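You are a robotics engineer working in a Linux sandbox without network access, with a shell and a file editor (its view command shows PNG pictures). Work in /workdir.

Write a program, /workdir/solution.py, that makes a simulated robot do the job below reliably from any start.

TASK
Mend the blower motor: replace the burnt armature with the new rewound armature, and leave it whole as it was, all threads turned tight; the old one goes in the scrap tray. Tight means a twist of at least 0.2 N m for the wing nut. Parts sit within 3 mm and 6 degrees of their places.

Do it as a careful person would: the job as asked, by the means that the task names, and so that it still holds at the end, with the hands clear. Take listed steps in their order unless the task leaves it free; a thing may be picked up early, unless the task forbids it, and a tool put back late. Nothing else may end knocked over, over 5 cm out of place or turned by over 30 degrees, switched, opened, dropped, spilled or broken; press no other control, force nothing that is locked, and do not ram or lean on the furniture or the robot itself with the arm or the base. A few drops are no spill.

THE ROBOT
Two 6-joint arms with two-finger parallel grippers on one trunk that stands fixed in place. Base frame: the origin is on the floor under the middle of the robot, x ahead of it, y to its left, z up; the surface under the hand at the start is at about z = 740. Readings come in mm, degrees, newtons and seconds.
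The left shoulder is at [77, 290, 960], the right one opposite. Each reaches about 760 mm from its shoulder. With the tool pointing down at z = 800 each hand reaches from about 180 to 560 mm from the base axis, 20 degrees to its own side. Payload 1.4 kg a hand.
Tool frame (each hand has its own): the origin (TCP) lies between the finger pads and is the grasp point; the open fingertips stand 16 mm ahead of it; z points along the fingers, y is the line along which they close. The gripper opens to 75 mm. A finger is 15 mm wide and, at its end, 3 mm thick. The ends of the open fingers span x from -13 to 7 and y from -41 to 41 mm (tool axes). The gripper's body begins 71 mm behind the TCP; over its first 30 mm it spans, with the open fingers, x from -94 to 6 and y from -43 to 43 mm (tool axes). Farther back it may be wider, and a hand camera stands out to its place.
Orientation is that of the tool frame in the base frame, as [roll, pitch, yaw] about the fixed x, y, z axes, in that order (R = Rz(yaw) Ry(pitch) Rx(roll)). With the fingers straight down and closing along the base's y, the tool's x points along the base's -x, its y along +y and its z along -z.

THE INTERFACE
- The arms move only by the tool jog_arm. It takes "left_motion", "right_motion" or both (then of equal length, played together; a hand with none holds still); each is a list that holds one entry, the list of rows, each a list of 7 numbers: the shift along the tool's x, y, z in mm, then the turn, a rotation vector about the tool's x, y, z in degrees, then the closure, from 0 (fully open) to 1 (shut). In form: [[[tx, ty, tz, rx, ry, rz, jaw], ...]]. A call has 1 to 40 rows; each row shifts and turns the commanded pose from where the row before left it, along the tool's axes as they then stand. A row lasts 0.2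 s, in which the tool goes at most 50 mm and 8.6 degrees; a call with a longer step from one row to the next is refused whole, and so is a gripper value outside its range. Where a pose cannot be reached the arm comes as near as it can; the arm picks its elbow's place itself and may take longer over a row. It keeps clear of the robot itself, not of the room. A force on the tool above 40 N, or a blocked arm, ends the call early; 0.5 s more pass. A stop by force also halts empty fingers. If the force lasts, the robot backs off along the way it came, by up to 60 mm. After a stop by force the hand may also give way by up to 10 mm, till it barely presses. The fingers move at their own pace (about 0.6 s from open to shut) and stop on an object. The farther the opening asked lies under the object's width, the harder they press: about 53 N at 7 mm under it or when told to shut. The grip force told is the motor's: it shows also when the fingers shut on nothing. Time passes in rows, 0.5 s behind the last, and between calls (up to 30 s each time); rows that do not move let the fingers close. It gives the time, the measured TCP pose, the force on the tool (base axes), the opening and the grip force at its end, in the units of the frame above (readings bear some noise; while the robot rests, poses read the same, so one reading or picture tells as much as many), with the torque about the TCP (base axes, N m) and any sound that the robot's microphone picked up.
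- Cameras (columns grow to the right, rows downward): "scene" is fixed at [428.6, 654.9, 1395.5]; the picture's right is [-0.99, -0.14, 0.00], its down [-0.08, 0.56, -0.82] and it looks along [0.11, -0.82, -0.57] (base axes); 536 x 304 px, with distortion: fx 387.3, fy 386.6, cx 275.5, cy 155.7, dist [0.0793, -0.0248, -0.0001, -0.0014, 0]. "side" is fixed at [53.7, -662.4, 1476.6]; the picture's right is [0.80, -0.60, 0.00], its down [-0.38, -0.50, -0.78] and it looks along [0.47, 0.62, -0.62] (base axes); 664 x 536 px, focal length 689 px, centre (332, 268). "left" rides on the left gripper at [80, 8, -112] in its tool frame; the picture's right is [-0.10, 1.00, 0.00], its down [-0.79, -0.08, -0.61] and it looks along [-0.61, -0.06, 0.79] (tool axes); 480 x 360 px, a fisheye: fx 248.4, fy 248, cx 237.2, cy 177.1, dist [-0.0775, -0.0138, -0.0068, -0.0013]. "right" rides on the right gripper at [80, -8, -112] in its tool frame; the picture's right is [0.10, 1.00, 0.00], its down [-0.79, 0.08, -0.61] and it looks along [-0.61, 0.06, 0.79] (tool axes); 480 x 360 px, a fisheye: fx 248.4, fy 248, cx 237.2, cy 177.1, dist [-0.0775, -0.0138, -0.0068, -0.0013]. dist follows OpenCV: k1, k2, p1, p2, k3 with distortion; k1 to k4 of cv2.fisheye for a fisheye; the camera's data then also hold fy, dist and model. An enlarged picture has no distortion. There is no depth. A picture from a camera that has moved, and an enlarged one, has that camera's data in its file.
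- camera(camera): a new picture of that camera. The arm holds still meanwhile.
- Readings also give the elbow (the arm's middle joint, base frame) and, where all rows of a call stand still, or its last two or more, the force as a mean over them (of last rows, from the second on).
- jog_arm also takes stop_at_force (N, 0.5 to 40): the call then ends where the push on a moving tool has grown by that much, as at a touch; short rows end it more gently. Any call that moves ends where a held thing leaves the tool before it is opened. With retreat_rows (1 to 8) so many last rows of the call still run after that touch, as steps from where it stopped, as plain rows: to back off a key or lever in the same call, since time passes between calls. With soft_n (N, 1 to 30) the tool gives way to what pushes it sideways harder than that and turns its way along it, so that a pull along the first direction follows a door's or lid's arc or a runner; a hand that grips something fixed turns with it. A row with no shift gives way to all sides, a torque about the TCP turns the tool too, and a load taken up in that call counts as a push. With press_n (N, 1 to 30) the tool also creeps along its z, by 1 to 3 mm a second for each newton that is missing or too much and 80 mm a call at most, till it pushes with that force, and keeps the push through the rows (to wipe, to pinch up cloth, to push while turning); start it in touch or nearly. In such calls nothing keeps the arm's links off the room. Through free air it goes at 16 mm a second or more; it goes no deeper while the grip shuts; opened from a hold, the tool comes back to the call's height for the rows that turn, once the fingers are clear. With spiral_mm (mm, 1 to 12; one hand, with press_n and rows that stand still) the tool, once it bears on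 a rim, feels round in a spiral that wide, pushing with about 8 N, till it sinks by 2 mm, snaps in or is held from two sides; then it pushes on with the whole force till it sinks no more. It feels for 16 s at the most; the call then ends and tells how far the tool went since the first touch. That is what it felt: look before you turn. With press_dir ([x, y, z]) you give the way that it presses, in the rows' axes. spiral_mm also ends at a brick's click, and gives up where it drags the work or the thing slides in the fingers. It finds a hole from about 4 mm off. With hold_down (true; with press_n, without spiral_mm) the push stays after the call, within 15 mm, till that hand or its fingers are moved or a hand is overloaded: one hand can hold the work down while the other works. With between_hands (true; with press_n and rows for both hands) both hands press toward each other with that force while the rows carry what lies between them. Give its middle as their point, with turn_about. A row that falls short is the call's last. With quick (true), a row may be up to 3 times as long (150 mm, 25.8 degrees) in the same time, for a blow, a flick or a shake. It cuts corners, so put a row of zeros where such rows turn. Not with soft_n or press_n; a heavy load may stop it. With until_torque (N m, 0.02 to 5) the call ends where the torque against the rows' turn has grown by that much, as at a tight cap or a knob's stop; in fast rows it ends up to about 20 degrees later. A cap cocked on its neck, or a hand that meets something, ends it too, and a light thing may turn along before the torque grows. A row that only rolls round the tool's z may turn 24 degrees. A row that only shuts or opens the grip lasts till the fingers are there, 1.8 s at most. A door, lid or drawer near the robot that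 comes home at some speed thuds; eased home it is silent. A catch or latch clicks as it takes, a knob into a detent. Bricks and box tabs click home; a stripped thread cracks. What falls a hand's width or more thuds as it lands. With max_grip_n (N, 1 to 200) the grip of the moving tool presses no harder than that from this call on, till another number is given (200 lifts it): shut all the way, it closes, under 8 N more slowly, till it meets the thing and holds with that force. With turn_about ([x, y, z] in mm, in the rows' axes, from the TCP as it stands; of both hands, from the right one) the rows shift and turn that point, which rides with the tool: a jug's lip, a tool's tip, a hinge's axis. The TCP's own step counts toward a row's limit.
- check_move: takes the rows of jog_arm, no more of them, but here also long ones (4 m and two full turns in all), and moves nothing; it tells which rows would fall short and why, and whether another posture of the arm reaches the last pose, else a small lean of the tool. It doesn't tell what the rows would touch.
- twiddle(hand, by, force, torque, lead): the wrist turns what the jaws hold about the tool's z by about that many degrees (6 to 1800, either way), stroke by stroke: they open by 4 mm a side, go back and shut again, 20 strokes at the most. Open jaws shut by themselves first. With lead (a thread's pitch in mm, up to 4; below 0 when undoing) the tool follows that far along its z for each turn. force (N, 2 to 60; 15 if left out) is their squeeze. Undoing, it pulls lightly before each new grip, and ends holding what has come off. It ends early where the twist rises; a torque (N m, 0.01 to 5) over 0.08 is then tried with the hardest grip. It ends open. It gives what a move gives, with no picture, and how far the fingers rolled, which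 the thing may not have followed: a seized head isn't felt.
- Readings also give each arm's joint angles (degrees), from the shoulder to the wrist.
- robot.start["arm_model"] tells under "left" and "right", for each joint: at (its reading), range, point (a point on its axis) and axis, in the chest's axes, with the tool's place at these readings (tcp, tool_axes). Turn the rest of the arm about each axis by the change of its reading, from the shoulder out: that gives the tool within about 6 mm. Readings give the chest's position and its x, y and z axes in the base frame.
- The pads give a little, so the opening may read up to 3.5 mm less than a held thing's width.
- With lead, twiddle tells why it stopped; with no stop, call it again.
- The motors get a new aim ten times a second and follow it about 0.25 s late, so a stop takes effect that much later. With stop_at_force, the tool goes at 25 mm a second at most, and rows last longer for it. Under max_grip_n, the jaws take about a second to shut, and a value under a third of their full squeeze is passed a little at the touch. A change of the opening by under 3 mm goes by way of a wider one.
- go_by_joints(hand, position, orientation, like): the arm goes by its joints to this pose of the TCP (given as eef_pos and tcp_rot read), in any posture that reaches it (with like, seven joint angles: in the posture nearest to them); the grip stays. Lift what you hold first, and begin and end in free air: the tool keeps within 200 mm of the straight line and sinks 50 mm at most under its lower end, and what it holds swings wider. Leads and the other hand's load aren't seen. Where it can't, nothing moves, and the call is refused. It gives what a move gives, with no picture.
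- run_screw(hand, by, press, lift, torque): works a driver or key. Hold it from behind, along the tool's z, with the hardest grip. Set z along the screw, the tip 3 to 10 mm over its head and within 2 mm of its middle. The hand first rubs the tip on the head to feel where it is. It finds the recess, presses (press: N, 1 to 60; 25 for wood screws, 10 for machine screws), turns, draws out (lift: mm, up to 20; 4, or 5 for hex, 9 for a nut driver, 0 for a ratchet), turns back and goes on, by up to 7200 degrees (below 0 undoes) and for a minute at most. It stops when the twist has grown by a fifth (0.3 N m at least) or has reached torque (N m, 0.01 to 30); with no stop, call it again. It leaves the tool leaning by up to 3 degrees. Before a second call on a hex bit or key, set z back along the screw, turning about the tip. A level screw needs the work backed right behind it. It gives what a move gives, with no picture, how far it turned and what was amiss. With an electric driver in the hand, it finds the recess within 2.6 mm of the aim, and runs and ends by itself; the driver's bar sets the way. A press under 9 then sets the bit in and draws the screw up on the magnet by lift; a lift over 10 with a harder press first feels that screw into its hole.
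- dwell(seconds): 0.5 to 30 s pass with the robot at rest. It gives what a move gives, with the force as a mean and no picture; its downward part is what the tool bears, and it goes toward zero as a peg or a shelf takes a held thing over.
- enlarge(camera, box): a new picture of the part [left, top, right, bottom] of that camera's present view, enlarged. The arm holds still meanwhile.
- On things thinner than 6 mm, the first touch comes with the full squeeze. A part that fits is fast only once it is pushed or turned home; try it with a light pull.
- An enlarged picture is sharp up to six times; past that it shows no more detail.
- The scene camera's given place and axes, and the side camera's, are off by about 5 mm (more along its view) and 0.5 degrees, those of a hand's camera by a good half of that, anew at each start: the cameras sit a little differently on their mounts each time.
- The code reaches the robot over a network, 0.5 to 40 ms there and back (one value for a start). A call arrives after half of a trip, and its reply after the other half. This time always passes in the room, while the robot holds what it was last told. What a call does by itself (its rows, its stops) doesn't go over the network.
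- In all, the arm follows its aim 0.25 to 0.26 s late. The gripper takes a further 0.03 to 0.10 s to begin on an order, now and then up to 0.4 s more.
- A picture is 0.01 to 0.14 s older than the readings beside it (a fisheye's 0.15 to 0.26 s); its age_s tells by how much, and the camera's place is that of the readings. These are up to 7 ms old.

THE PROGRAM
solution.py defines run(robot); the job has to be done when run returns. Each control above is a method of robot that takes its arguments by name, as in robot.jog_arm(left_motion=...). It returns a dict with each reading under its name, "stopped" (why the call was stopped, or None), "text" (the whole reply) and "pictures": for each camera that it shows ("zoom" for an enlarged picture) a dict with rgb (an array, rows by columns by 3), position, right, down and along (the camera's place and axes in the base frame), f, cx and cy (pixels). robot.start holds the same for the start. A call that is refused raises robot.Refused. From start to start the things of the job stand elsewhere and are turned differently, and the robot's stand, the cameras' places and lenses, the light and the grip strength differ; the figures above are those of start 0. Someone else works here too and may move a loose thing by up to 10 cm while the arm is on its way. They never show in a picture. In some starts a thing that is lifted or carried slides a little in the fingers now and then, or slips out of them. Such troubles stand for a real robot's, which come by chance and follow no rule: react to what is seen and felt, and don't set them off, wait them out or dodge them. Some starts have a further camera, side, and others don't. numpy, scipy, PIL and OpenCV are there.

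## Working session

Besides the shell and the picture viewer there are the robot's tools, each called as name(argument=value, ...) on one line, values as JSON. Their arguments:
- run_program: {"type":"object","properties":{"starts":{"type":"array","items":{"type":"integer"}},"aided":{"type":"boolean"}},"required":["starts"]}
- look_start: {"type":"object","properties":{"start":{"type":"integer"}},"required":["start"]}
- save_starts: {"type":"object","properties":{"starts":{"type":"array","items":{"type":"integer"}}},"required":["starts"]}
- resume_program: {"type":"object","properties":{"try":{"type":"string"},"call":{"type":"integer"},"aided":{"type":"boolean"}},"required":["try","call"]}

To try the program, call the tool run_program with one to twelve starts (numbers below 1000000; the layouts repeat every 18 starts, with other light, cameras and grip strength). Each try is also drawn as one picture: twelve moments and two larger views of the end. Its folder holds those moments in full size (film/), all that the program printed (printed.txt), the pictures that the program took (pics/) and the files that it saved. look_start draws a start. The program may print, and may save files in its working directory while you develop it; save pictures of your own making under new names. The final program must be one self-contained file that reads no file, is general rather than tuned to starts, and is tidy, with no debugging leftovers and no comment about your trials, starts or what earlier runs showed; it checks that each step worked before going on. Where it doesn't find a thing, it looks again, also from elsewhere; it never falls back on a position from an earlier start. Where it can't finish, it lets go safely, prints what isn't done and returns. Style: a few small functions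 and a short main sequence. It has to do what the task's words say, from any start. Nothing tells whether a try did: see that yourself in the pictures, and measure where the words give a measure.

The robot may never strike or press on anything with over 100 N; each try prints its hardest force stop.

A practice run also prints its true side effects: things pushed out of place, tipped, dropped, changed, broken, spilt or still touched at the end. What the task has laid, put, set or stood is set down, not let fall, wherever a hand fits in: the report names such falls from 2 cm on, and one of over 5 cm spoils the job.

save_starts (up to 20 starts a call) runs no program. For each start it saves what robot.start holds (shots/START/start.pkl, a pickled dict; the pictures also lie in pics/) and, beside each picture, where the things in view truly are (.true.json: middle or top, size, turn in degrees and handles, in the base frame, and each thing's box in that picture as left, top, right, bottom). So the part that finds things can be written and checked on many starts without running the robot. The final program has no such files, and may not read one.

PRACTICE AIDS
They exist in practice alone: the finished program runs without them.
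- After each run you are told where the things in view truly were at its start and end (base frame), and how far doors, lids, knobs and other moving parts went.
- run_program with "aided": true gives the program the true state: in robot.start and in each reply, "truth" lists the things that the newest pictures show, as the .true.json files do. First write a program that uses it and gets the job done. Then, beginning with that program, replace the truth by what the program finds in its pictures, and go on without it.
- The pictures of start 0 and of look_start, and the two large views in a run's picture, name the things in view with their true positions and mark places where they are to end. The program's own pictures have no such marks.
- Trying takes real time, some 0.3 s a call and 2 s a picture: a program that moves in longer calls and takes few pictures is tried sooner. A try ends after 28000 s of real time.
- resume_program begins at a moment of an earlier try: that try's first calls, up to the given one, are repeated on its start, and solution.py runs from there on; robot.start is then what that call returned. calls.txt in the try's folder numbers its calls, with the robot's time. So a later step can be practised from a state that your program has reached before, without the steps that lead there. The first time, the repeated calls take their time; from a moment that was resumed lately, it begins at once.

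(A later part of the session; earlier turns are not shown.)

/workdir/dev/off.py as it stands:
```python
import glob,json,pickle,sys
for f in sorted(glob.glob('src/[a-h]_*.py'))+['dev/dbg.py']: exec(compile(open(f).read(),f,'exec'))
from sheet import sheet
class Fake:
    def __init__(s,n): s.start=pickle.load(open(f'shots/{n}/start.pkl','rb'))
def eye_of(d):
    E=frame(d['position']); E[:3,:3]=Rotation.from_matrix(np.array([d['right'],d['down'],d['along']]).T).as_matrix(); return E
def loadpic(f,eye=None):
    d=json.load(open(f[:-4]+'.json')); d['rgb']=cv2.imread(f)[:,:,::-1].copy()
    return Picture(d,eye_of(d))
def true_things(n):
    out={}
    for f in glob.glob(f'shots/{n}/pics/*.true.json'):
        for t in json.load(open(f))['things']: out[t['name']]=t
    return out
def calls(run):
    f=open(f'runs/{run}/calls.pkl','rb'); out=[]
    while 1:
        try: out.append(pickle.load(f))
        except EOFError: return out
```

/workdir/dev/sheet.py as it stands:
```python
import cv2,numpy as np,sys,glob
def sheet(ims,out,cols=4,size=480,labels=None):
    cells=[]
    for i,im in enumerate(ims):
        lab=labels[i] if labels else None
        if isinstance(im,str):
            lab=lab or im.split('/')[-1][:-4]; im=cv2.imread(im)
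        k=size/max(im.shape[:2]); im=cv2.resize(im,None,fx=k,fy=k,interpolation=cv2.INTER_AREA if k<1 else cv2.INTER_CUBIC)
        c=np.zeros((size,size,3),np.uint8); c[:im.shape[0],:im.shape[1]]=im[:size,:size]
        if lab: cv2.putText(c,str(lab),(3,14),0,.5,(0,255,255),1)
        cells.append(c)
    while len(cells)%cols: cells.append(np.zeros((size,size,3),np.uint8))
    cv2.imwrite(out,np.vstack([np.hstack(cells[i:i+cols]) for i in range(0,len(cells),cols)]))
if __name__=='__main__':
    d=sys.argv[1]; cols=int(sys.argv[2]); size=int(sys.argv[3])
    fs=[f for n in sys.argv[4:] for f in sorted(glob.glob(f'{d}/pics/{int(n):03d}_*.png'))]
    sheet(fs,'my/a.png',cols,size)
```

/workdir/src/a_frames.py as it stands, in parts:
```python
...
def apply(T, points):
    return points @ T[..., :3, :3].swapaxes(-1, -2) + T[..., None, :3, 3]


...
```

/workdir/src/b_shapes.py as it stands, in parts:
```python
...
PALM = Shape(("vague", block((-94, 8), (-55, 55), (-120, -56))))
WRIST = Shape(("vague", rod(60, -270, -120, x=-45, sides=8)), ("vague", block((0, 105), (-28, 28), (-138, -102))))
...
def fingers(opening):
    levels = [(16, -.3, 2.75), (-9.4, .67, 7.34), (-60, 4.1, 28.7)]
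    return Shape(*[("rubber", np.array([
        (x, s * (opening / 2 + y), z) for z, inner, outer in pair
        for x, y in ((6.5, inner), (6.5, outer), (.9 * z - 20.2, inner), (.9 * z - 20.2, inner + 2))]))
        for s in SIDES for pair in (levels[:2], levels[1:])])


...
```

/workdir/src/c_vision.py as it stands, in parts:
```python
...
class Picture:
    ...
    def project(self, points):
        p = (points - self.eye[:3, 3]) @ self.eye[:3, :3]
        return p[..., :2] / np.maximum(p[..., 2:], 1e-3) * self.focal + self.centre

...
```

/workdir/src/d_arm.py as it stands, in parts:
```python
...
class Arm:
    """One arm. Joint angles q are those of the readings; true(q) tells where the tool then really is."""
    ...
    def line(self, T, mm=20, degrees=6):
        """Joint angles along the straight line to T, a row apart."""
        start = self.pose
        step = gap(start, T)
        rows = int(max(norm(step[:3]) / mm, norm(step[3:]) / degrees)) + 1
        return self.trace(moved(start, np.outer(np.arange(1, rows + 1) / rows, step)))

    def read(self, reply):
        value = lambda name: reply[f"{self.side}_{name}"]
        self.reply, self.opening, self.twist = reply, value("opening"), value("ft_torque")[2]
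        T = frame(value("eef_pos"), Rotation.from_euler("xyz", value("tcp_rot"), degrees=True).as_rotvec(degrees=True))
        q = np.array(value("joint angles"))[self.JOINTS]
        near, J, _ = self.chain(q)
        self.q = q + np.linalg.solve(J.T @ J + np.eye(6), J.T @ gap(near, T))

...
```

run_program(starts=[3,0,8,1], aided=true)

```text
start 3: the program crashed; ended at 350 s after 191 calls; force stops 0; side effects: bl old is still touched; picture: runs/020_start3/film.png
truly, at the start (base frame, mm): rewound armature middle [549.0, 120.0, 796.0], turned 142.0 degrees; brush bridge middle [447.0, 170.0, 831.0], turned -90.0 degrees; wing nut middle [447.0, 216.0, 848.0], turned -90.0 degrees; wing nut middle [447.0, 124.0, 848.0], turned -90.0 degrees; burnt armature middle [447.0, 170.0, 806.0], turned -90.0 degrees; scrap top [465.0, -250.0, 744.0], turned -90.0 degrees; scrap tray middle [465.0, -250.0, 755.0], turned -90.0 degrees
truly, at the end (base frame, mm): rewound armature middle [549.0, 120.0, 796.0], turned 142.0 degrees; brush bridge middle [331.0, 320.0, 756.0], turned -90.0 degrees; wing nut middle [295.0, 179.0, 749.0], turned -30.0 degrees; wing nut middle [336.0, 218.0, 749.0], turned -30.0 degrees; burnt armature middle [447.0, 170.0, 806.0], turned -90.0 degrees; scrap top [465.0, -250.0, 744.0], turned -90.0 degrees; scrap tray middle [465.0, -250.0, 755.0], turned -90.0 degrees; leaflet middle [769.0, 48.0, 873.0], turned -85.0 degrees
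Traceback (most recent call last):
  File "solution.py", line 901, in run
    pick(bench,arm,bench.old,grip); dump(bench,"old.pkl")
    ~~~~^^^^^^^^^^^^^^^^^^^^^^^^^^
  File "solution.py", line 662, in pick
    raise Trouble(f"missed the {thing.name}")
<run_path>.Trouble: missed the burnt armature

start 0: the program crashed; ended at 271 s after 177 calls; force stops 0; side effects: bl bridge is still touched; bl nut1 is still touched; picture: runs/020_start0/film.png
truly, at the start (base frame, mm): rewound armature middle [634.0, 115.0, 796.0], turned 174.0 degrees; brush bridge middle [497.0, 70.0, 831.0], turned -90.0 degrees; wing nut middle [497.0, 116.0, 848.0], turned -90.0 degrees; wing nut middle [497.0, 24.0, 848.0], turned -90.0 degrees; burnt armature middle [497.0, 70.0, 806.0], turned -90.0 degrees; scrap top [515.0, -350.0, 744.0], turned -90.0 degrees
truly, at the end (base frame, mm): rewound armature middle [634.0, 115.0, 796.0], turned 174.0 degrees; brush bridge middle [497.0, 70.0, 831.0], turned -89.0 degrees; wing nut middle [497.0, 116.0, 849.0], turned -70.0 degrees; wing nut middle [386.0, 120.0, 749.0], turned -76.0 degrees; burnt armature middle [497.0, 70.0, 806.0], turned -90.0 degrees; scrap top [515.0, -350.0, 744.0], turned -90.0 degrees; leaflet middle [850.0, 54.0, 873.0], turned -95.0 degrees; scrap tray middle [515.0, -350.0, 755.0], turned -90.0 degrees
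Traceback (most recent call last):
  File "solution.py", line 896, in run
    arm=unscrew(bench,nut); set_down(bench,arm,0); dump(bench,f"nut{k}.pkl")
  File "solution.py", line 803, in unscrew
    wrench.grasp(1)
    ~~~~~~~~~~~~^^^
  File "solution.py", line 772, in grasp
    raise Trouble("missed the wing nut")
<run_path>.Trouble: missed the wing nut

start 8: the program crashed; ended at 351 s after 188 calls; force stops 0; side effects: bl old is still touched; picture: runs/020_start8/film.png
truly, at the start (base frame, mm): rewound armature middle [619.0, 113.0, 796.0], turned -133.0 degrees; brush bridge middle [497.0, 270.0, 831.0], turned -90.0 degrees; wing nut middle [497.0, 316.0, 848.0], turned -90.0 degrees; wing nut middle [497.0, 224.0, 848.0], turned -90.0 degrees; burnt armature middle [497.0, 270.0, 806.0], turned -90.0 degrees; scrap top [515.0, -150.0, 744.0], turned -90.0 degrees; scrap tray middle [515.0, -150.0, 755.0], turned -90.0 degrees
truly, at the end (base frame, mm): rewound armature middle [619.0, 113.0, 796.0], turned -133.0 degrees; brush bridge middle [326.0, 400.0, 756.0], turned -91.0 degrees; wing nut middle [342.0, 278.0, 749.0], turned -1.0 degrees; wing nut middle [389.0, 320.0, 749.0], turned -15.0 degrees; burnt armature middle [497.0, 270.0, 806.0], turned -90.0 degrees; scrap top [515.0, -150.0, 744.0], turned -90.0 degrees; leaflet middle [806.0, 126.0, 873.0], turned -79.0 degrees; scrap tray middle [515.0, -150.0, 755.0], turned -90.0 degrees
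Traceback (most recent call last):
  File "solution.py", line 901, in run
    pick(bench,arm,bench.old,grip); dump(bench,"old.pkl")
    ~~~~^^^^^^^^^^^^^^^^^^^^^^^^^^
  File "solution.py", line 662, in pick
    raise Trouble(f"missed the {thing.name}")
<run_path>.Trouble: missed the burnt armature

start 1: the program crashed; ended at 472 s after 302 calls; force stops 0; side effects: bl old is still touched; picture: runs/020_start1/film.png
truly, at the start (base frame, mm): rewound armature middle [447.0, 308.0, 796.0], turned -38.0 degrees; brush bridge middle [547.0, 220.0, 831.0], turned -90.0 degrees; wing nut middle [547.0, 266.0, 848.0], turned -90.0 degrees; wing nut middle [547.0, 174.0, 848.0], turned -90.0 degrees; burnt armature middle [547.0, 220.0, 806.0], turned -90.0 degrees; scrap top [565.0, -200.0, 744.0], turned -90.0 degrees; scrap tray middle [565.0, -200.0, 755.0], turned -90.0 degrees
truly, at the end (base frame, mm): rewound armature middle [649.0, 551.0, 763.0], turned -121.0 degrees; brush bridge middle [377.0, 150.0, 756.0], turned -90.0 degrees; wing nut middle [376.0, 270.0, 749.0], turned -45.0 degrees; wing nut middle [438.0, 231.0, 749.0], turned -61.0 degrees; burnt armature middle [545.0, 220.0, 806.0], turned -93.0 degrees; scrap top [565.0, -200.0, 744.0], turned -90.0 degrees; leaflet middle [769.0, 24.0, 873.0], turned -93.0 degrees; scrap tray middle [565.0, -200.0, 755.0], turned -90.0 degrees
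Traceback (most recent call last):
  File "solution.py", line 901, in run
    pick(bench,arm,bench.old,grip); dump(bench,"old.pkl")
    ~~~~^^^^^^^^^^^^^^^^^^^^^^^^^^
  File "solution.py", line 662, in pick
    raise Trouble(f"missed the {thing.name}")
<run_path>.Trouble: missed the burnt armature
```

```bash
cd /workdir && sed 's/ q \[.*//; s/  */ /g' runs/020_start3/log.txt | cut -c1-170 | grep -v "grasp" | head -90
```

```text
travel right [ 270. -300. 1020.] level 1013 spare 5.0 [25. 25.]
travel left [ 387. 190. 1000.] level 1000 spare 5.0 [25. 25.]
mount left [ 3.12 -1.05 2.6 -0.28 0.08 -0.04] 0.9044058
sight motor [ 1.07 1.12 -3.32 -1.7 1.11 3.24] 0.86 [18.22 19.84 18.5 3.21 4.32 7. ]
motor [448.29 171.58 740. -0. 0. 2. ]
sight rest [ 2.49 -2.17 -0.8 0.12 0.24 2.06] 0.89 [28.9 16.01 0.76 0.19 0.19 6.58]
rest [449.06 -50.92 739.86 0.01 0.03 1.07]
sight new armature [-0.04 6.94 1.07 0.02 -0.01 -1.45] 0.57 [15.74 22.22 0.77 0.17 0.19 6.31]
new armature [547.82 122. 740.12 0. 0.01 -1.06]
sight scrap tray [-4.62 -5.17 -0.4 -0.02 0.03 1.72] 0.87 [47.83 15.97 1.05 0.17 0.2 6.25]
scrap tray [ 468.58 -252.17 740. -0. 0. 1.18]
wrench left 5 180 -20.0 20
travel left [440.22 124.13 906.29] level 906 spare 5.0 [25. 25.]
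sight motor [-1.57 -1.6 2.69 0.29 0.06 0.1 ] 0.9 [2.8 2.26 6.43 0.61 0.7 0.46]
refine wing nut [-0.02 0.15 -0.28 -0.15 -0.34 -0.18] 0.91 place [ -0.03 -45.85 98.72 -0.38 -0.15 89.82]
sight motor [-0.04 -0.68 0.22 0.02 -0.02 -0.17] 0.9 [0.68 0.56 0.53 0.14 0.14 0.13]
refine wing nut [-0.02 -0.1 -0.02 0.25 -0.02 -0.84] 0.91 place [ -0.05 -45.95 98.71 -0.19 -0.36 88.98]
sight motor [ 0.81 0.86 -0.2 0.31 -0.19 -0.01] 0.9 [2.59 2.47 1.08 1.01 1.02 0.26]
refine wing nut [-0.06 0.18 -0.06 0.49 0.12 1.59] 0.89 place [ -0.07 -45.82 98.94 0.29 -0.65 160.92]
sight motor [ 0.02 -0.12 0.09 0.03 -0.01 -0.01] 0.92 [0.44 0.44 0.44 0.13 0.13 0.11]
refine wing nut [-0.1 0.06 0.12 0.57 -0.16 0.06] 0.91 place [ -0.1 -45.94 101.06 -0.07 -0.84 159.51]
sight motor [-0.21 -0.24 -0.08 -0. 0.01 -0.08] 0.91 [0.43 0.43 0.44 0.12 0.12 0.11]
refine wing nut [-0.13 0.07 -0.05 0.67 -0.22 -0.65] 0.9 place [ -0.13 -45.93 103.02 -0.13 -0.99 159.02]
#65 124s pull at [447.43 124.37 867.43] [-0.71 0.91 1. 0.15 0.27 0.05] F [-3.5, 0.1, -9.8] M [-0.08, -0.04, -0.03] o 30.5 53.6
#71 136s pull at [447.57 123.28 880.37] [-0.48 -0.57 12.82 -0.01 0.09 -0.08] F [-0.5, 0.3, -0.8] M [0.0, -0.04, -0.02] o 30.6 54.0
#72 138s lifted at [447.21 123.19 890.59] [-0.36 -0.09 0.22 -0.02 -0.09 -0.02] F [1.4, 0.0, 0.4] M [-0.03, 0.03, -0.01] o 30.6 54.0
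refine wing nut [ 0.2 0.75 -0.18 1.94 0.25 0.53] 0.81 place [ -1.24 -0.05 22.72 -126.2 -125.69 4.79]
travel left [338.09 219.13 787.6 ] level 918 spare 2.0 [20.2 25. ]
sight motor [-0.11 0.52 -1.16 0.23 -0.08 0.25] 0.86 [2.7 1.89 1.98 0.36 0.44 0.27]
refine wing nut [ 0.14 0.23 -0.52 0.6 -0.28 0. ] 0.84 place [ -1.74 -0.03 23.24 -126.57 -126.06 4.13]
#78 146s above at [337.53 218.48 769.89] [-0.42 -0.42 6.77 0.11 0.08 -0.05] F [-0.9, 0.6, 0.0] M [0.03, -0.01, 0.01] o 30.6 54.0
#79 148s down at [337.25 219.01 762.03] [-0.7 0.11 -1.09 -0.1 -0.07 -0.47] F [-1.2, 0.7, 4.8] M [0.11, 0.04, -0.01] o 30.6 53.2
#80 149s opened at [337.45 219.12 762.35] F [1.0, 0.1, -0.6] M [-0.02, 0.04, 0.0] o 47.6 0.1
sight wing nut [-1.85 -1.59 0.38 0.25 -0.19 -1.12] 0.74 [5.01 4.79 0.71 0.19 0.2 4.08]
DUMP nut0.pkl 82
wrench left 5 180 -15.0 20
travel left [444.5 219.33 906.06] level 868 spare 4.4 [25. 25.]
sight motor [-0.38 -0.33 0.27 -0.02 0.26 -0.15] 0.91 [1.75 1.65 1.32 0.34 0.39 0.29]
refine wing nut [-0.08 0.12 -0.44 -0.21 -0.62 -0.19] 0.93 place [-0.08 46.12 98.56 -0.65 -0.33 89.81]
sight motor [ 0.44 -0.11 0.18 -0.03 -0.02 0.09] 0.92 [0.55 0.53 0.54 0.14 0.14 0.13]
refine wing nut [ 0.1 0.05 -0.1 0.07 -0.05 -0.22] 0.88 place [ 0.02 46.18 98.45 -0.63 -0.42 89.59]
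sight motor [-0.01 0.08 -0.96 0.01 0.31 -0.11] 0.8 [1.27 1.25 1.03 0.32 0.32 0.25]
refine wing nut [-0.43 0.14 0.14 0.47 -0.52 -0.28] 0.91 place [ -0.43 46.13 99.14 -0.64 -0.78 164.71]
sight motor [ 0.04 -0.18 0.05 -0.04 0.07 -0.03] 0.81 [0.43 0.43 0.44 0.11 0.12 0.11]
refine wing nut [-0.56 0.16 -0.05 0.6 -0.54 0.42] 0.91 place [ -0.56 46.16 101.1 -0.65 -0.98 165.29]
sight motor [ 0.19 0.03 0.33 0. -0.03 0.02] 0.81 [0.41 0.41 0.42 0.11 0.11 0.11]
refine wing nut [-0.58 0.22 -0.05 0.31 -0.45 0.48] 0.91 place [ -0.58 46.21 103.04 -0.59 -0.54 165.16]
#139 271s pull at [448.37 218.51 867.57] [-1.28 0.69 0.81 0.1 0.45 0.05] F [-2.8, 1.1, -8.1] M [-0.1, -0.09, -0.01] o 30.5 54.3
#145 282s pull at [449.44 217.9 878.11] [-0.21 -0.09 11.31 0.06 0.09 -0.01] F [0.0, -0.4, -1.4] M [-0.03, 0.0, 0.01] o 30.5 54.0
#146 284s lifted at [449.04 217.61 887.52] [-0.4 -0.29 -0.59 -0.04 -0.13 -0.03] F [1.5, 0.9, -0.4] M [-0.02, 0.04, -0.03] o 30.5 54.1
refine wing nut [-0.53 -0.17 0.12 2.15 0.21 -0.62] 0.87 place [ 0.27 -0.06 21.77 -124.93 -126.46 4.59]
travel left [299.46 182.07 786.74] level 877 spare 1.2 [18.17 25. ]
sight motor [-0.87 -1.14 0.33 0.01 -0.18 0.05] 0.83 [1.4 1.62 1.22 0.3 0.34 0.26]
refine wing nut [-0.03 0.13 -0.18 0.69 -0.36 0.18] 0.84 place [ -0.11 0.04 21.95 -125.54 -126.69 3.79]
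#153 293s above at [299.23 182.43 767.59] [-0.26 0.48 5.67 -0.01 -0.02 -0.2 ] F [1.2, -0.5, 0.3] M [0.01, -0.01, 0.01] o 30.5 54.3
#154 295s down at [298.74 182.19 761.25] [-0.75 0.25 -0.67 0.12 0.07 -0.17] F [-1.0, 0.9, 6.8] M [0.07, 0.01, 0.02] o 30.5 53.6
#155 296s opened at [297.34 182.7 761.67] F [-1.3, -0.3, -1.0] M [0.03, 0.0, -0.03] o 48.5 0.0
sight wing nut [-1.79 -0.73 0.05 0.33 -0.19 -0.3 ] 0.8 [2.8 2.8 0.71 0.19 0.2 4.06]
DUMP nut1.pkl 157
plan brush bridge left 29 lean 15.0
travel left [437.74 173.82 899.51] level 868 spare 2.0 [25. 21.09]
sight motor [ 1.24 2.47 -0.3 -0.28 -0.15 0.07] 0.9 [1.35 1.34 1.21 0.33 0.32 0.31]
refine brush bridge [ 0.23 -0. -0.39 -0.1 -0.26 -0.11] 0.83 place [ 0.23 0. 90.61 -0.1 -0.26 -0.11]
sight motor [ 0.07 0.48 -0.14 -0.01 0.09 0.11] 0.91 [0.54 0.52 0.54 0.13 0.14 0.13]
refine brush bridge [ 0.03 -0.06 0.01 0.32 -0.02 0.25] 0.83 place [ 0.26 -0.06 90.61 0.22 -0.27 0.14]
#169 316s at grip at [449.79 173.48 857.47] [ 0.18 -0.21 1.82 -0.19 -0.13 -0.01] F [-2.8, -0.1, 1.9] M [0.08, 0.01, 0.03] o 39.4 0.1
#170 317s shut at [450.78 173.78 857.79] [ 1.17 0.09 2.13 -0.08 -0.42 -0.02] F [-0.5, -0.4, 1.3] M [0.08, 0.06, 0.01] o 20.4 53.3
#171 320s lifted at [448.71 174.81 897.64] [ -2.06 1.02 -10.15 0.54 1.25 0.05] F [2.3, -1.1, -0.3] M [0.01, 0.02, 0.03] o 20.4 54.5
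refine brush bridge [ 0.61 -0.04 -0.77 -0.13 -0.13 -0.13] 0.85 place [ 6.4 -0.17 27.22 0.14 -164.71 -0.1 ]
travel left [339.98 323.66 808.94] level 939 spare 2.0 [ 8.2 25. ]
sight motor [-1.05 -1.95 0.48 0.01 -0.16 -0.19] 0.86 [1.4 1.46 1.19 0.35 0.35 0.27]
refine brush bridge [-0.21 0.06 -0.07 0.03 -0.6 0.05] 0.86 place [ 6.33 -0.1 27.3 0.07 -165.31 -0.05]
#178 330s above at [340.49 323.55 790.08] [ 0.3 -0.05 6.06 0.25 -0.11 0.02] F [0.0, 0.4, -1.2] M [-0.06, -0.02, -0.04] o 20.4 54.0
#179 332s down at [336.57 323.67 782.43] [-3.62 0.07 -1.59 0.21 0.61 -0.24] F [-1.4, 1.0, 5.1] M [-0.15, 0.09, -0.01] o 20.4 53.8
#180 333s opened at [336.56 324.27 782.61] F [0.9, 0.1, 0.5] M [-0.02, 0.02, 0.03] o 40.4 0.0
sight brush bridge [-4.56 0.82 -1.31 -0.11 -0.02 0.06] 0.86 [2.91 2.73 0.86 0.2 0.25 4.06]
DUMP bridge.pkl 182
plan burnt armature left 29 lean 20.0
travel left [432.35 172.65 890.09] level 888 spare 0.2 [25. 15.68]
sight motor [ 0.08 -0.75 0.22 -0.07 0.08 -0.06] 0.9 [1.24 1.22 1.01 0.31 0.3 0.29]
refine burnt armature [ 0.3 0.08 -0.26 0.1 0.13 -1.58] 0.82 place [ 0.3 0.08 9.74 0.1 0.14 -1.58]
sight motor [ 0.76 1.05 -0.04 0.07 -0.07 0.2 ] 0.9 [0.52 0.51 0.53 0.13 0.14 0.13]
refine burnt armature [ 0.1 -0.04 -0.02 -0.02 0.06 1.55] 0.75 place [ 0.4 0.05 9.72 0.07 0.2 -0.03]
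#190 349s at grip at [447.89 172.17 847.42] [-0.51 0.07 -0.12 0.18 0.12 -0.08] F [1.1, -0.6, 0.0] M [0.03, 0.02, 0.03] o 36.4 0.1
#191 350s shut at [448.19 171.97 847.42] [-0.21 -0.13 -0.12 0.07 0.06 -0.05] F [0.1, -0.6, 0.0] M [0.0, 0.05, -0.01] o 13.0 54.1
```

```bash
cd /workdir && sed 's/ q \[.*//; s/  */ /g' runs/020_start0/log.txt | cut -c1-170 | tail -22; echo; sed 's/ q \[.*//; s/  */ /g' runs/020_start1/log.txt | cut -c1-170 | grep -E "!!|travel|armature|shut|DUMP"
```

```text
refine wing nut [ 0.1 0.1 -0.16 0.08 -0.3 0.24] 0.91 place [ 4.81 0. 23.19 -115.28 -113.63 25.42]
#142 217s above at [381.66 120.81 769.09] [-0.79 0.01 5.95 0.18 0.16 -0.13] F [-1.6, 0.3, -0.2] M [0.01, -0.03, -0.02] o 30.6 53.4
#143 218s down at [381.92 121.13 762.64] [-0.53 0.34 -0.5 0.06 0.19 0.13] F [-1.8, -0.6, 6.6] M [-0.02, 0.03, 0.01] o 30.6 53.0
#144 220s opened at [381.92 120.84 762.85] F [0.5, -0.5, 0.9] M [0.04, 0.0, -0.01] o 47.5 0.1
sight wing nut [-1.12 -0.29 -0.08 0.09 -0.64 -1.48] 0.84 [5.2 5.23 0.72 0.19 0.2 4.07]
DUMP nut0.pkl 146
wrench left 15 90 -25.0 18
travel left [482.53 118.02 904.67] level 834 spare 0.2 [25. 25.]
sight motor [-0.2 -0.26 0.53 -0.12 0.62 0.05] 0.9 [1.55 1.61 1.38 0.4 0.37 0.3 ]
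refine wing nut [ 0.07 0.02 -0.22 0.01 -0.29 -0.29] 0.92 place [ 0.07 46.02 98.78 -0.21 -0.24 89.71]
sight motor [-0.46 -0.8 -0.33 0.02 0.02 0.04] 0.91 [0.53 0.51 0.52 0.13 0.14 0.13]
refine wing nut [ 0.11 -0.04 0.1 0.28 0.2 1.12] 0.98 place [ 0.18 45.98 98.88 0.17 -0.29 90.83]
#154 234s grasp 1 True z 98.88 at [495.35 117.87 861.59] [ 0.87 0.1 0.5 -0.05 -0.44 -0.06] F [2.4, -1.0, 1.3] M [-0.02, 0.04, 0.01] o 30.6 52.9
sight motor [-0.29 -0.34 -0.56 -0.01 0.13 -0.03] 0.91 [0.81 0.78 0.63 0.23 0.23 0.16]
refine wing nut [ 0.02 0.02 -0.17 0.14 -0.42 -0.83] 0.92 place [ 0.02 46.02 98.83 -0.31 -0.42 108.86]
#159 241s grasp -71 False z 98.83 at [496.74 118.5 858.94] [-1.08 -0.62 0.14 0.11 0.31 -0.14] F [-1.4, 0.5, 0.2] M [0.01, -0.06, -0.01] o 12.3 53.2
#163 248s grasp -70 True z 99.08 at [496.2 121.31 861.1 ] [-0.82 -0.01 -0.19 -0.02 0.26 -0.28] F [2.2, -1.3, 0.7] M [0.05, -0.02, 0.05] o 30.6 53.2
#167 255s grasp -70 False z 99.33 at [497.14 118.61 859.38] [-0.65 -0.5 0.07 -0.17 0.24 -0. ] F [1.2, -0.2, 1.0] M [0.02, -0.07, -0.01] o 12.3 53.0
#171 262s grasp -70 True z 99.58 at [496.37 120.21 861.13] [-0.65 -1.11 -0.65 -0.2 0.1 0.16] F [-2.9, 1.0, -0.5] M [-0.01, 0.01, 0.03] o 30.6 52.4
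sight motor [-0.33 -0.67 0.13 0.02 0.01 -0.12] 0.9 [0.44 0.43 0.43 0.12 0.13 0.11]
refine wing nut [ 0.12 0.07 -0.03 0.1 -0.25 -0.74] 0.87 place [ 0.12 46.07 99.8 -0.16 -0.26 108.88]
#177 271s grasp -71 False z 99.80 at [498.57 120.69 858.58] [ 0.73 1.59 -1.2 0.05 -0.2 -0.13] F [-0.6, -0.7, 0.1] M [0.04, -0.33, -0.06] o 15.3 52.9

travel right [ 270. -300. 1020.] level 885 spare 5.0 [25. 25.]
travel left [ 487. 240. 1000.] level 1000 spare 5.0 [25. 25.]
sight new armature [-4.82 -4.7 -0.14 0.05 0.1 -1.45] 0.79 [15.85 14.56 0.72 0.17 0.2 6.32]
new armature [444.71 305.39 739.98 0.02 0.02 -1.25]
travel left [526.25 173.88 902.87] level 903 spare 5.0 [25. 25.]
travel left [430.81 229.21 787.17] level 877 spare 1.3 [16.8 8.93]
DUMP nut0.pkl 132
travel left [528.22 268.23 904.31] level 866 spare 2.4 [25. 25.]
travel left [371.46 269.66 789.09] level 879 spare 2.0 [18.77 11.7 ]
DUMP nut1.pkl 270
travel left [526.41 221.98 898.27] level 868 spare 2.2 [25. 22.86]
#283 442s shut at [542.83 222.31 857.9 ] [ 1.39 0.71 2.25 0.12 -0.47 -0.15] F [0.2, 0.0, 1.6] M [0.02, 0.03, 0.0] o 20.5 51.1
travel left [372.46 151.85 808.84] level 869 spare 0.5 [ 2.37 25. ]
DUMP bridge.pkl 295
plan burnt armature left 28 lean 30.0
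travel left [517.61 222.2 886.09] level 828 spare 1.5 [25. 18.56]
refine burnt armature [ 0.18 0.02 -0.54 0.41 -1.56 1.36] 0.79 place [ 0.18 0.02 9.46 0.41 -1.56 1.36]
refine burnt armature [ 0.33 -0.05 -0.09 -0.13 0.27 2.21] 0.78 place [ 0.5 -0.04 9.37 0.3 -1.28 3.57]
#302 472s shut at [538.72 221.16 847.37] [ 0.17 -0.1 1.05 -0. -0.13 -0.02] F [-1.3, 0.9, 0.4] M [-0.01, -0.01, 0.01] o 13.2 51.3
```

View /workdir/runs/020_start1/film.png

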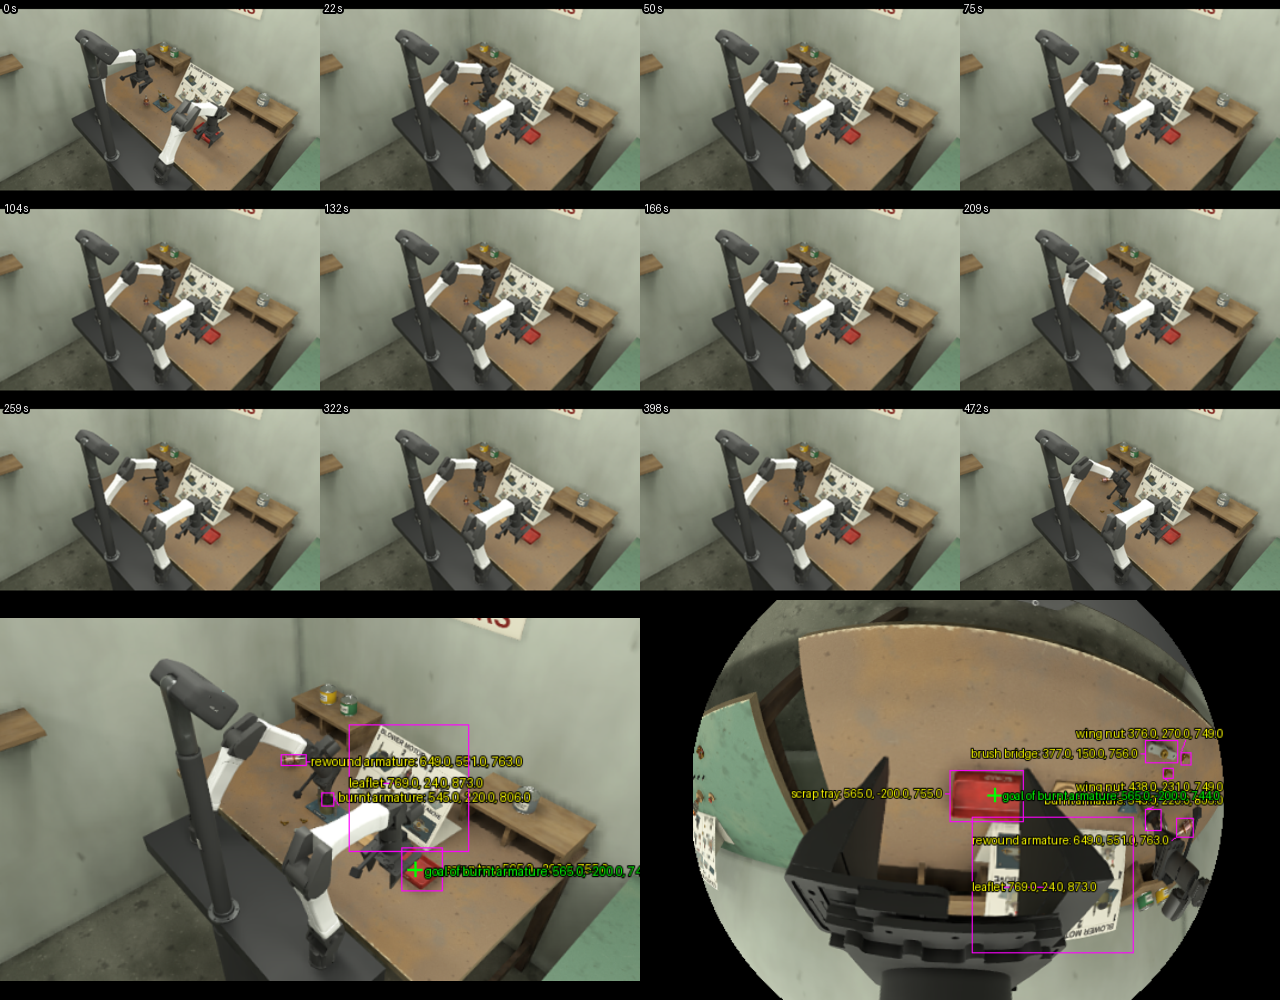

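```bash
cd /workdir && PYTHONPATH=$PYTHONPATH:dev python3 -c "
exec(open('dev/off.py').read())
ims=[]
for n in (0,3,5,7,9,10):
    p=loadpic(sorted(glob.glob(f'runs/019_start{n}/pics/*_zoom.png'))[0]); A=Arm(Fake(n),'left')
    im=cv2.resize(np.ascontiguousarray((255*(p.rgb[:,:,::-1]/255.)**.55).astype(np.uint8)),None,fx=2,fy=2,interpolation=cv2.INTER_CUBIC)
    for sh,col in ((PALM,(0,255,0)),(WRIST,(0,0,255)),(fingers(75),(255,255,0))):
        for a,b in zip(p.project(apply(A.pose,sh.starts))*2,p.project(apply(A.pose,sh.ends))*2): cv2.line(im,tuple(a.astype(int).tolist()),tuple(b.astype(int).tolist()),col,1,cv2.LINE_AA)
    c=(p.project(apply(A.pose,np.array([[-20,0,-120.]])))[0]*2).astype(int); x=np.clip(c[0]-306,0,1072-612); ims.append(im[:,x:x+612])
sheet(ims,'my/a.png',3,612)
"; sed 's/ q \[.*//; s/  */ /g' runs/020_start1/log.txt | cut -c1-170 | grep -A24 "travel left \[371"
```

```text
travel left [371.46 269.66 789.09] level 879 spare 2.0 [18.77 11.7 ]
sight motor [ 0.08 -1.36 0.3 -0.04 0.01 -0.11] 0.83 [1.4 1.49 1.37 0.28 0.33 0.28]
refine wing nut [ 0.24 0.2 -0.33 0.4 -0.3 -0.05] 0.83 place [ 2.17 -0.05 24.58 -119.88 -120.84 14.34]
#266 419s above at [371.68 269.34 768.78] [ 0.46 -0.13 4.36 -0.05 0.25 -0.13] F [1.3, -1.0, -0.1] M [0.01, 0.01, -0.03] o 30.5 50.2
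#267 420s down at [370.4 270.01 763.7 ] [-0.83 0.55 -0.73 0.07 0.37 0.17] F [-1.6, 1.1, 7.4] M [0.02, 0.03, -0.04] o 30.5 50.7
#268 422s opened at [370.59 270.4 764.2 ] F [0.2, -0.2, -0.4] M [0.01, 0.01, -0.01] o 47.5 0.0
sight wing nut [-1.62 -0.01 -0.03 0.27 -0.39 0.06] 0.84 [2.87 2.91 0.75 0.18 0.2 4.06]
DUMP nut1.pkl 270
plan brush bridge left 29 lean 20.0
travel left [526.41 221.98 898.27] level 868 spare 2.2 [25. 22.86]
sight motor [ 0.17 -0.68 -0.39 -0.28 0.03 -0.21] 0.88 [1.42 1.39 1.22 0.34 0.35 0.32]
refine brush bridge [-0.23 -0.2 -0.56 0.1 -0.59 0.14] 0.83 place [-0.23 -0.2 90.44 0.1 -0.59 0.14]
sight motor [ 0.12 1.58 0. 0.08 -0.07 0.22] 0.88 [0.54 0.51 0.53 0.13 0.14 0.13]
refine brush bridge [-0.07 0.08 0.23 0.05 0.72 0.04] 0.8 place [-0.3 -0.12 90.67 0.15 0.14 0.18]
#282 441s at grip at [542.33 220.82 857.89] [ 0.89 -0.78 2.24 -0.2 -0.42 -0.1 ] F [3.8, -0.8, 3.3] M [0.01, 0.04, -0.02] o 39.4 0.1
#283 442s shut at [542.83 222.31 857.9 ] [ 1.39 0.71 2.25 0.12 -0.47 -0.15] F [0.2, 0.0, 1.6] M [0.02, 0.03, 0.0] o 20.5 51.1
#284 445s lifted at [538.55 224.49 891.96] [ -4.27 2.18 -10.94 0.42 1.89 0.04] F [2.1, -0.3, -0.7] M [-0.03, 0.05, 0.03] o 20.5 50.5
refine brush bridge [ 0.49 0.46 -0.73 0.18 -0.35 0.33] 0.81 place [ 7.82 -0.22 26.79 -0.66 -159.88 0.19]
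travel left [372.46 151.85 808.84] level 869 spare 0.5 [ 2.37 25. ]
sight motor [ 0.08 0.87 0.59 0.04 0.04 -0.12] 0.86 [1.32 1.56 1.23 0.34 0.35 0.28]
refine brush bridge [ 0.01 0.11 -0.15 -0.15 -0.51 -0.15] 0.83 place [ 7.63 -0.19 27. -0.5 -160.39 -0.05]
#291 454s above at [372.89 151.34 789.17] [ 0.44 -0.4 5.18 0.09 0.1 0.02] F [0.2, -0.8, -0.7] M [0.0, 0.01, 0.03] o 20.5 51.0
#292 456s down at [372.52 152.13 782.97] [ 0.07 0.39 -1.02 -0.06 -0.07 0.15] F [-0.8, 0.3, 4.9] M [0.1, 0.07, 0.03] o 20.5 51.0
#293 457s opened at [372.82 152.22 783.37] F [-1.1, -0.4, 0.8] M [0.04, -0.03, 0.0] o 40.5 0.0
sight brush bridge [-0.71 -0.96 -0.62 -0.05 -0.19 -0.14] 0.86 [2.7 2.75 0.8 0.2 0.22 4.05]
```

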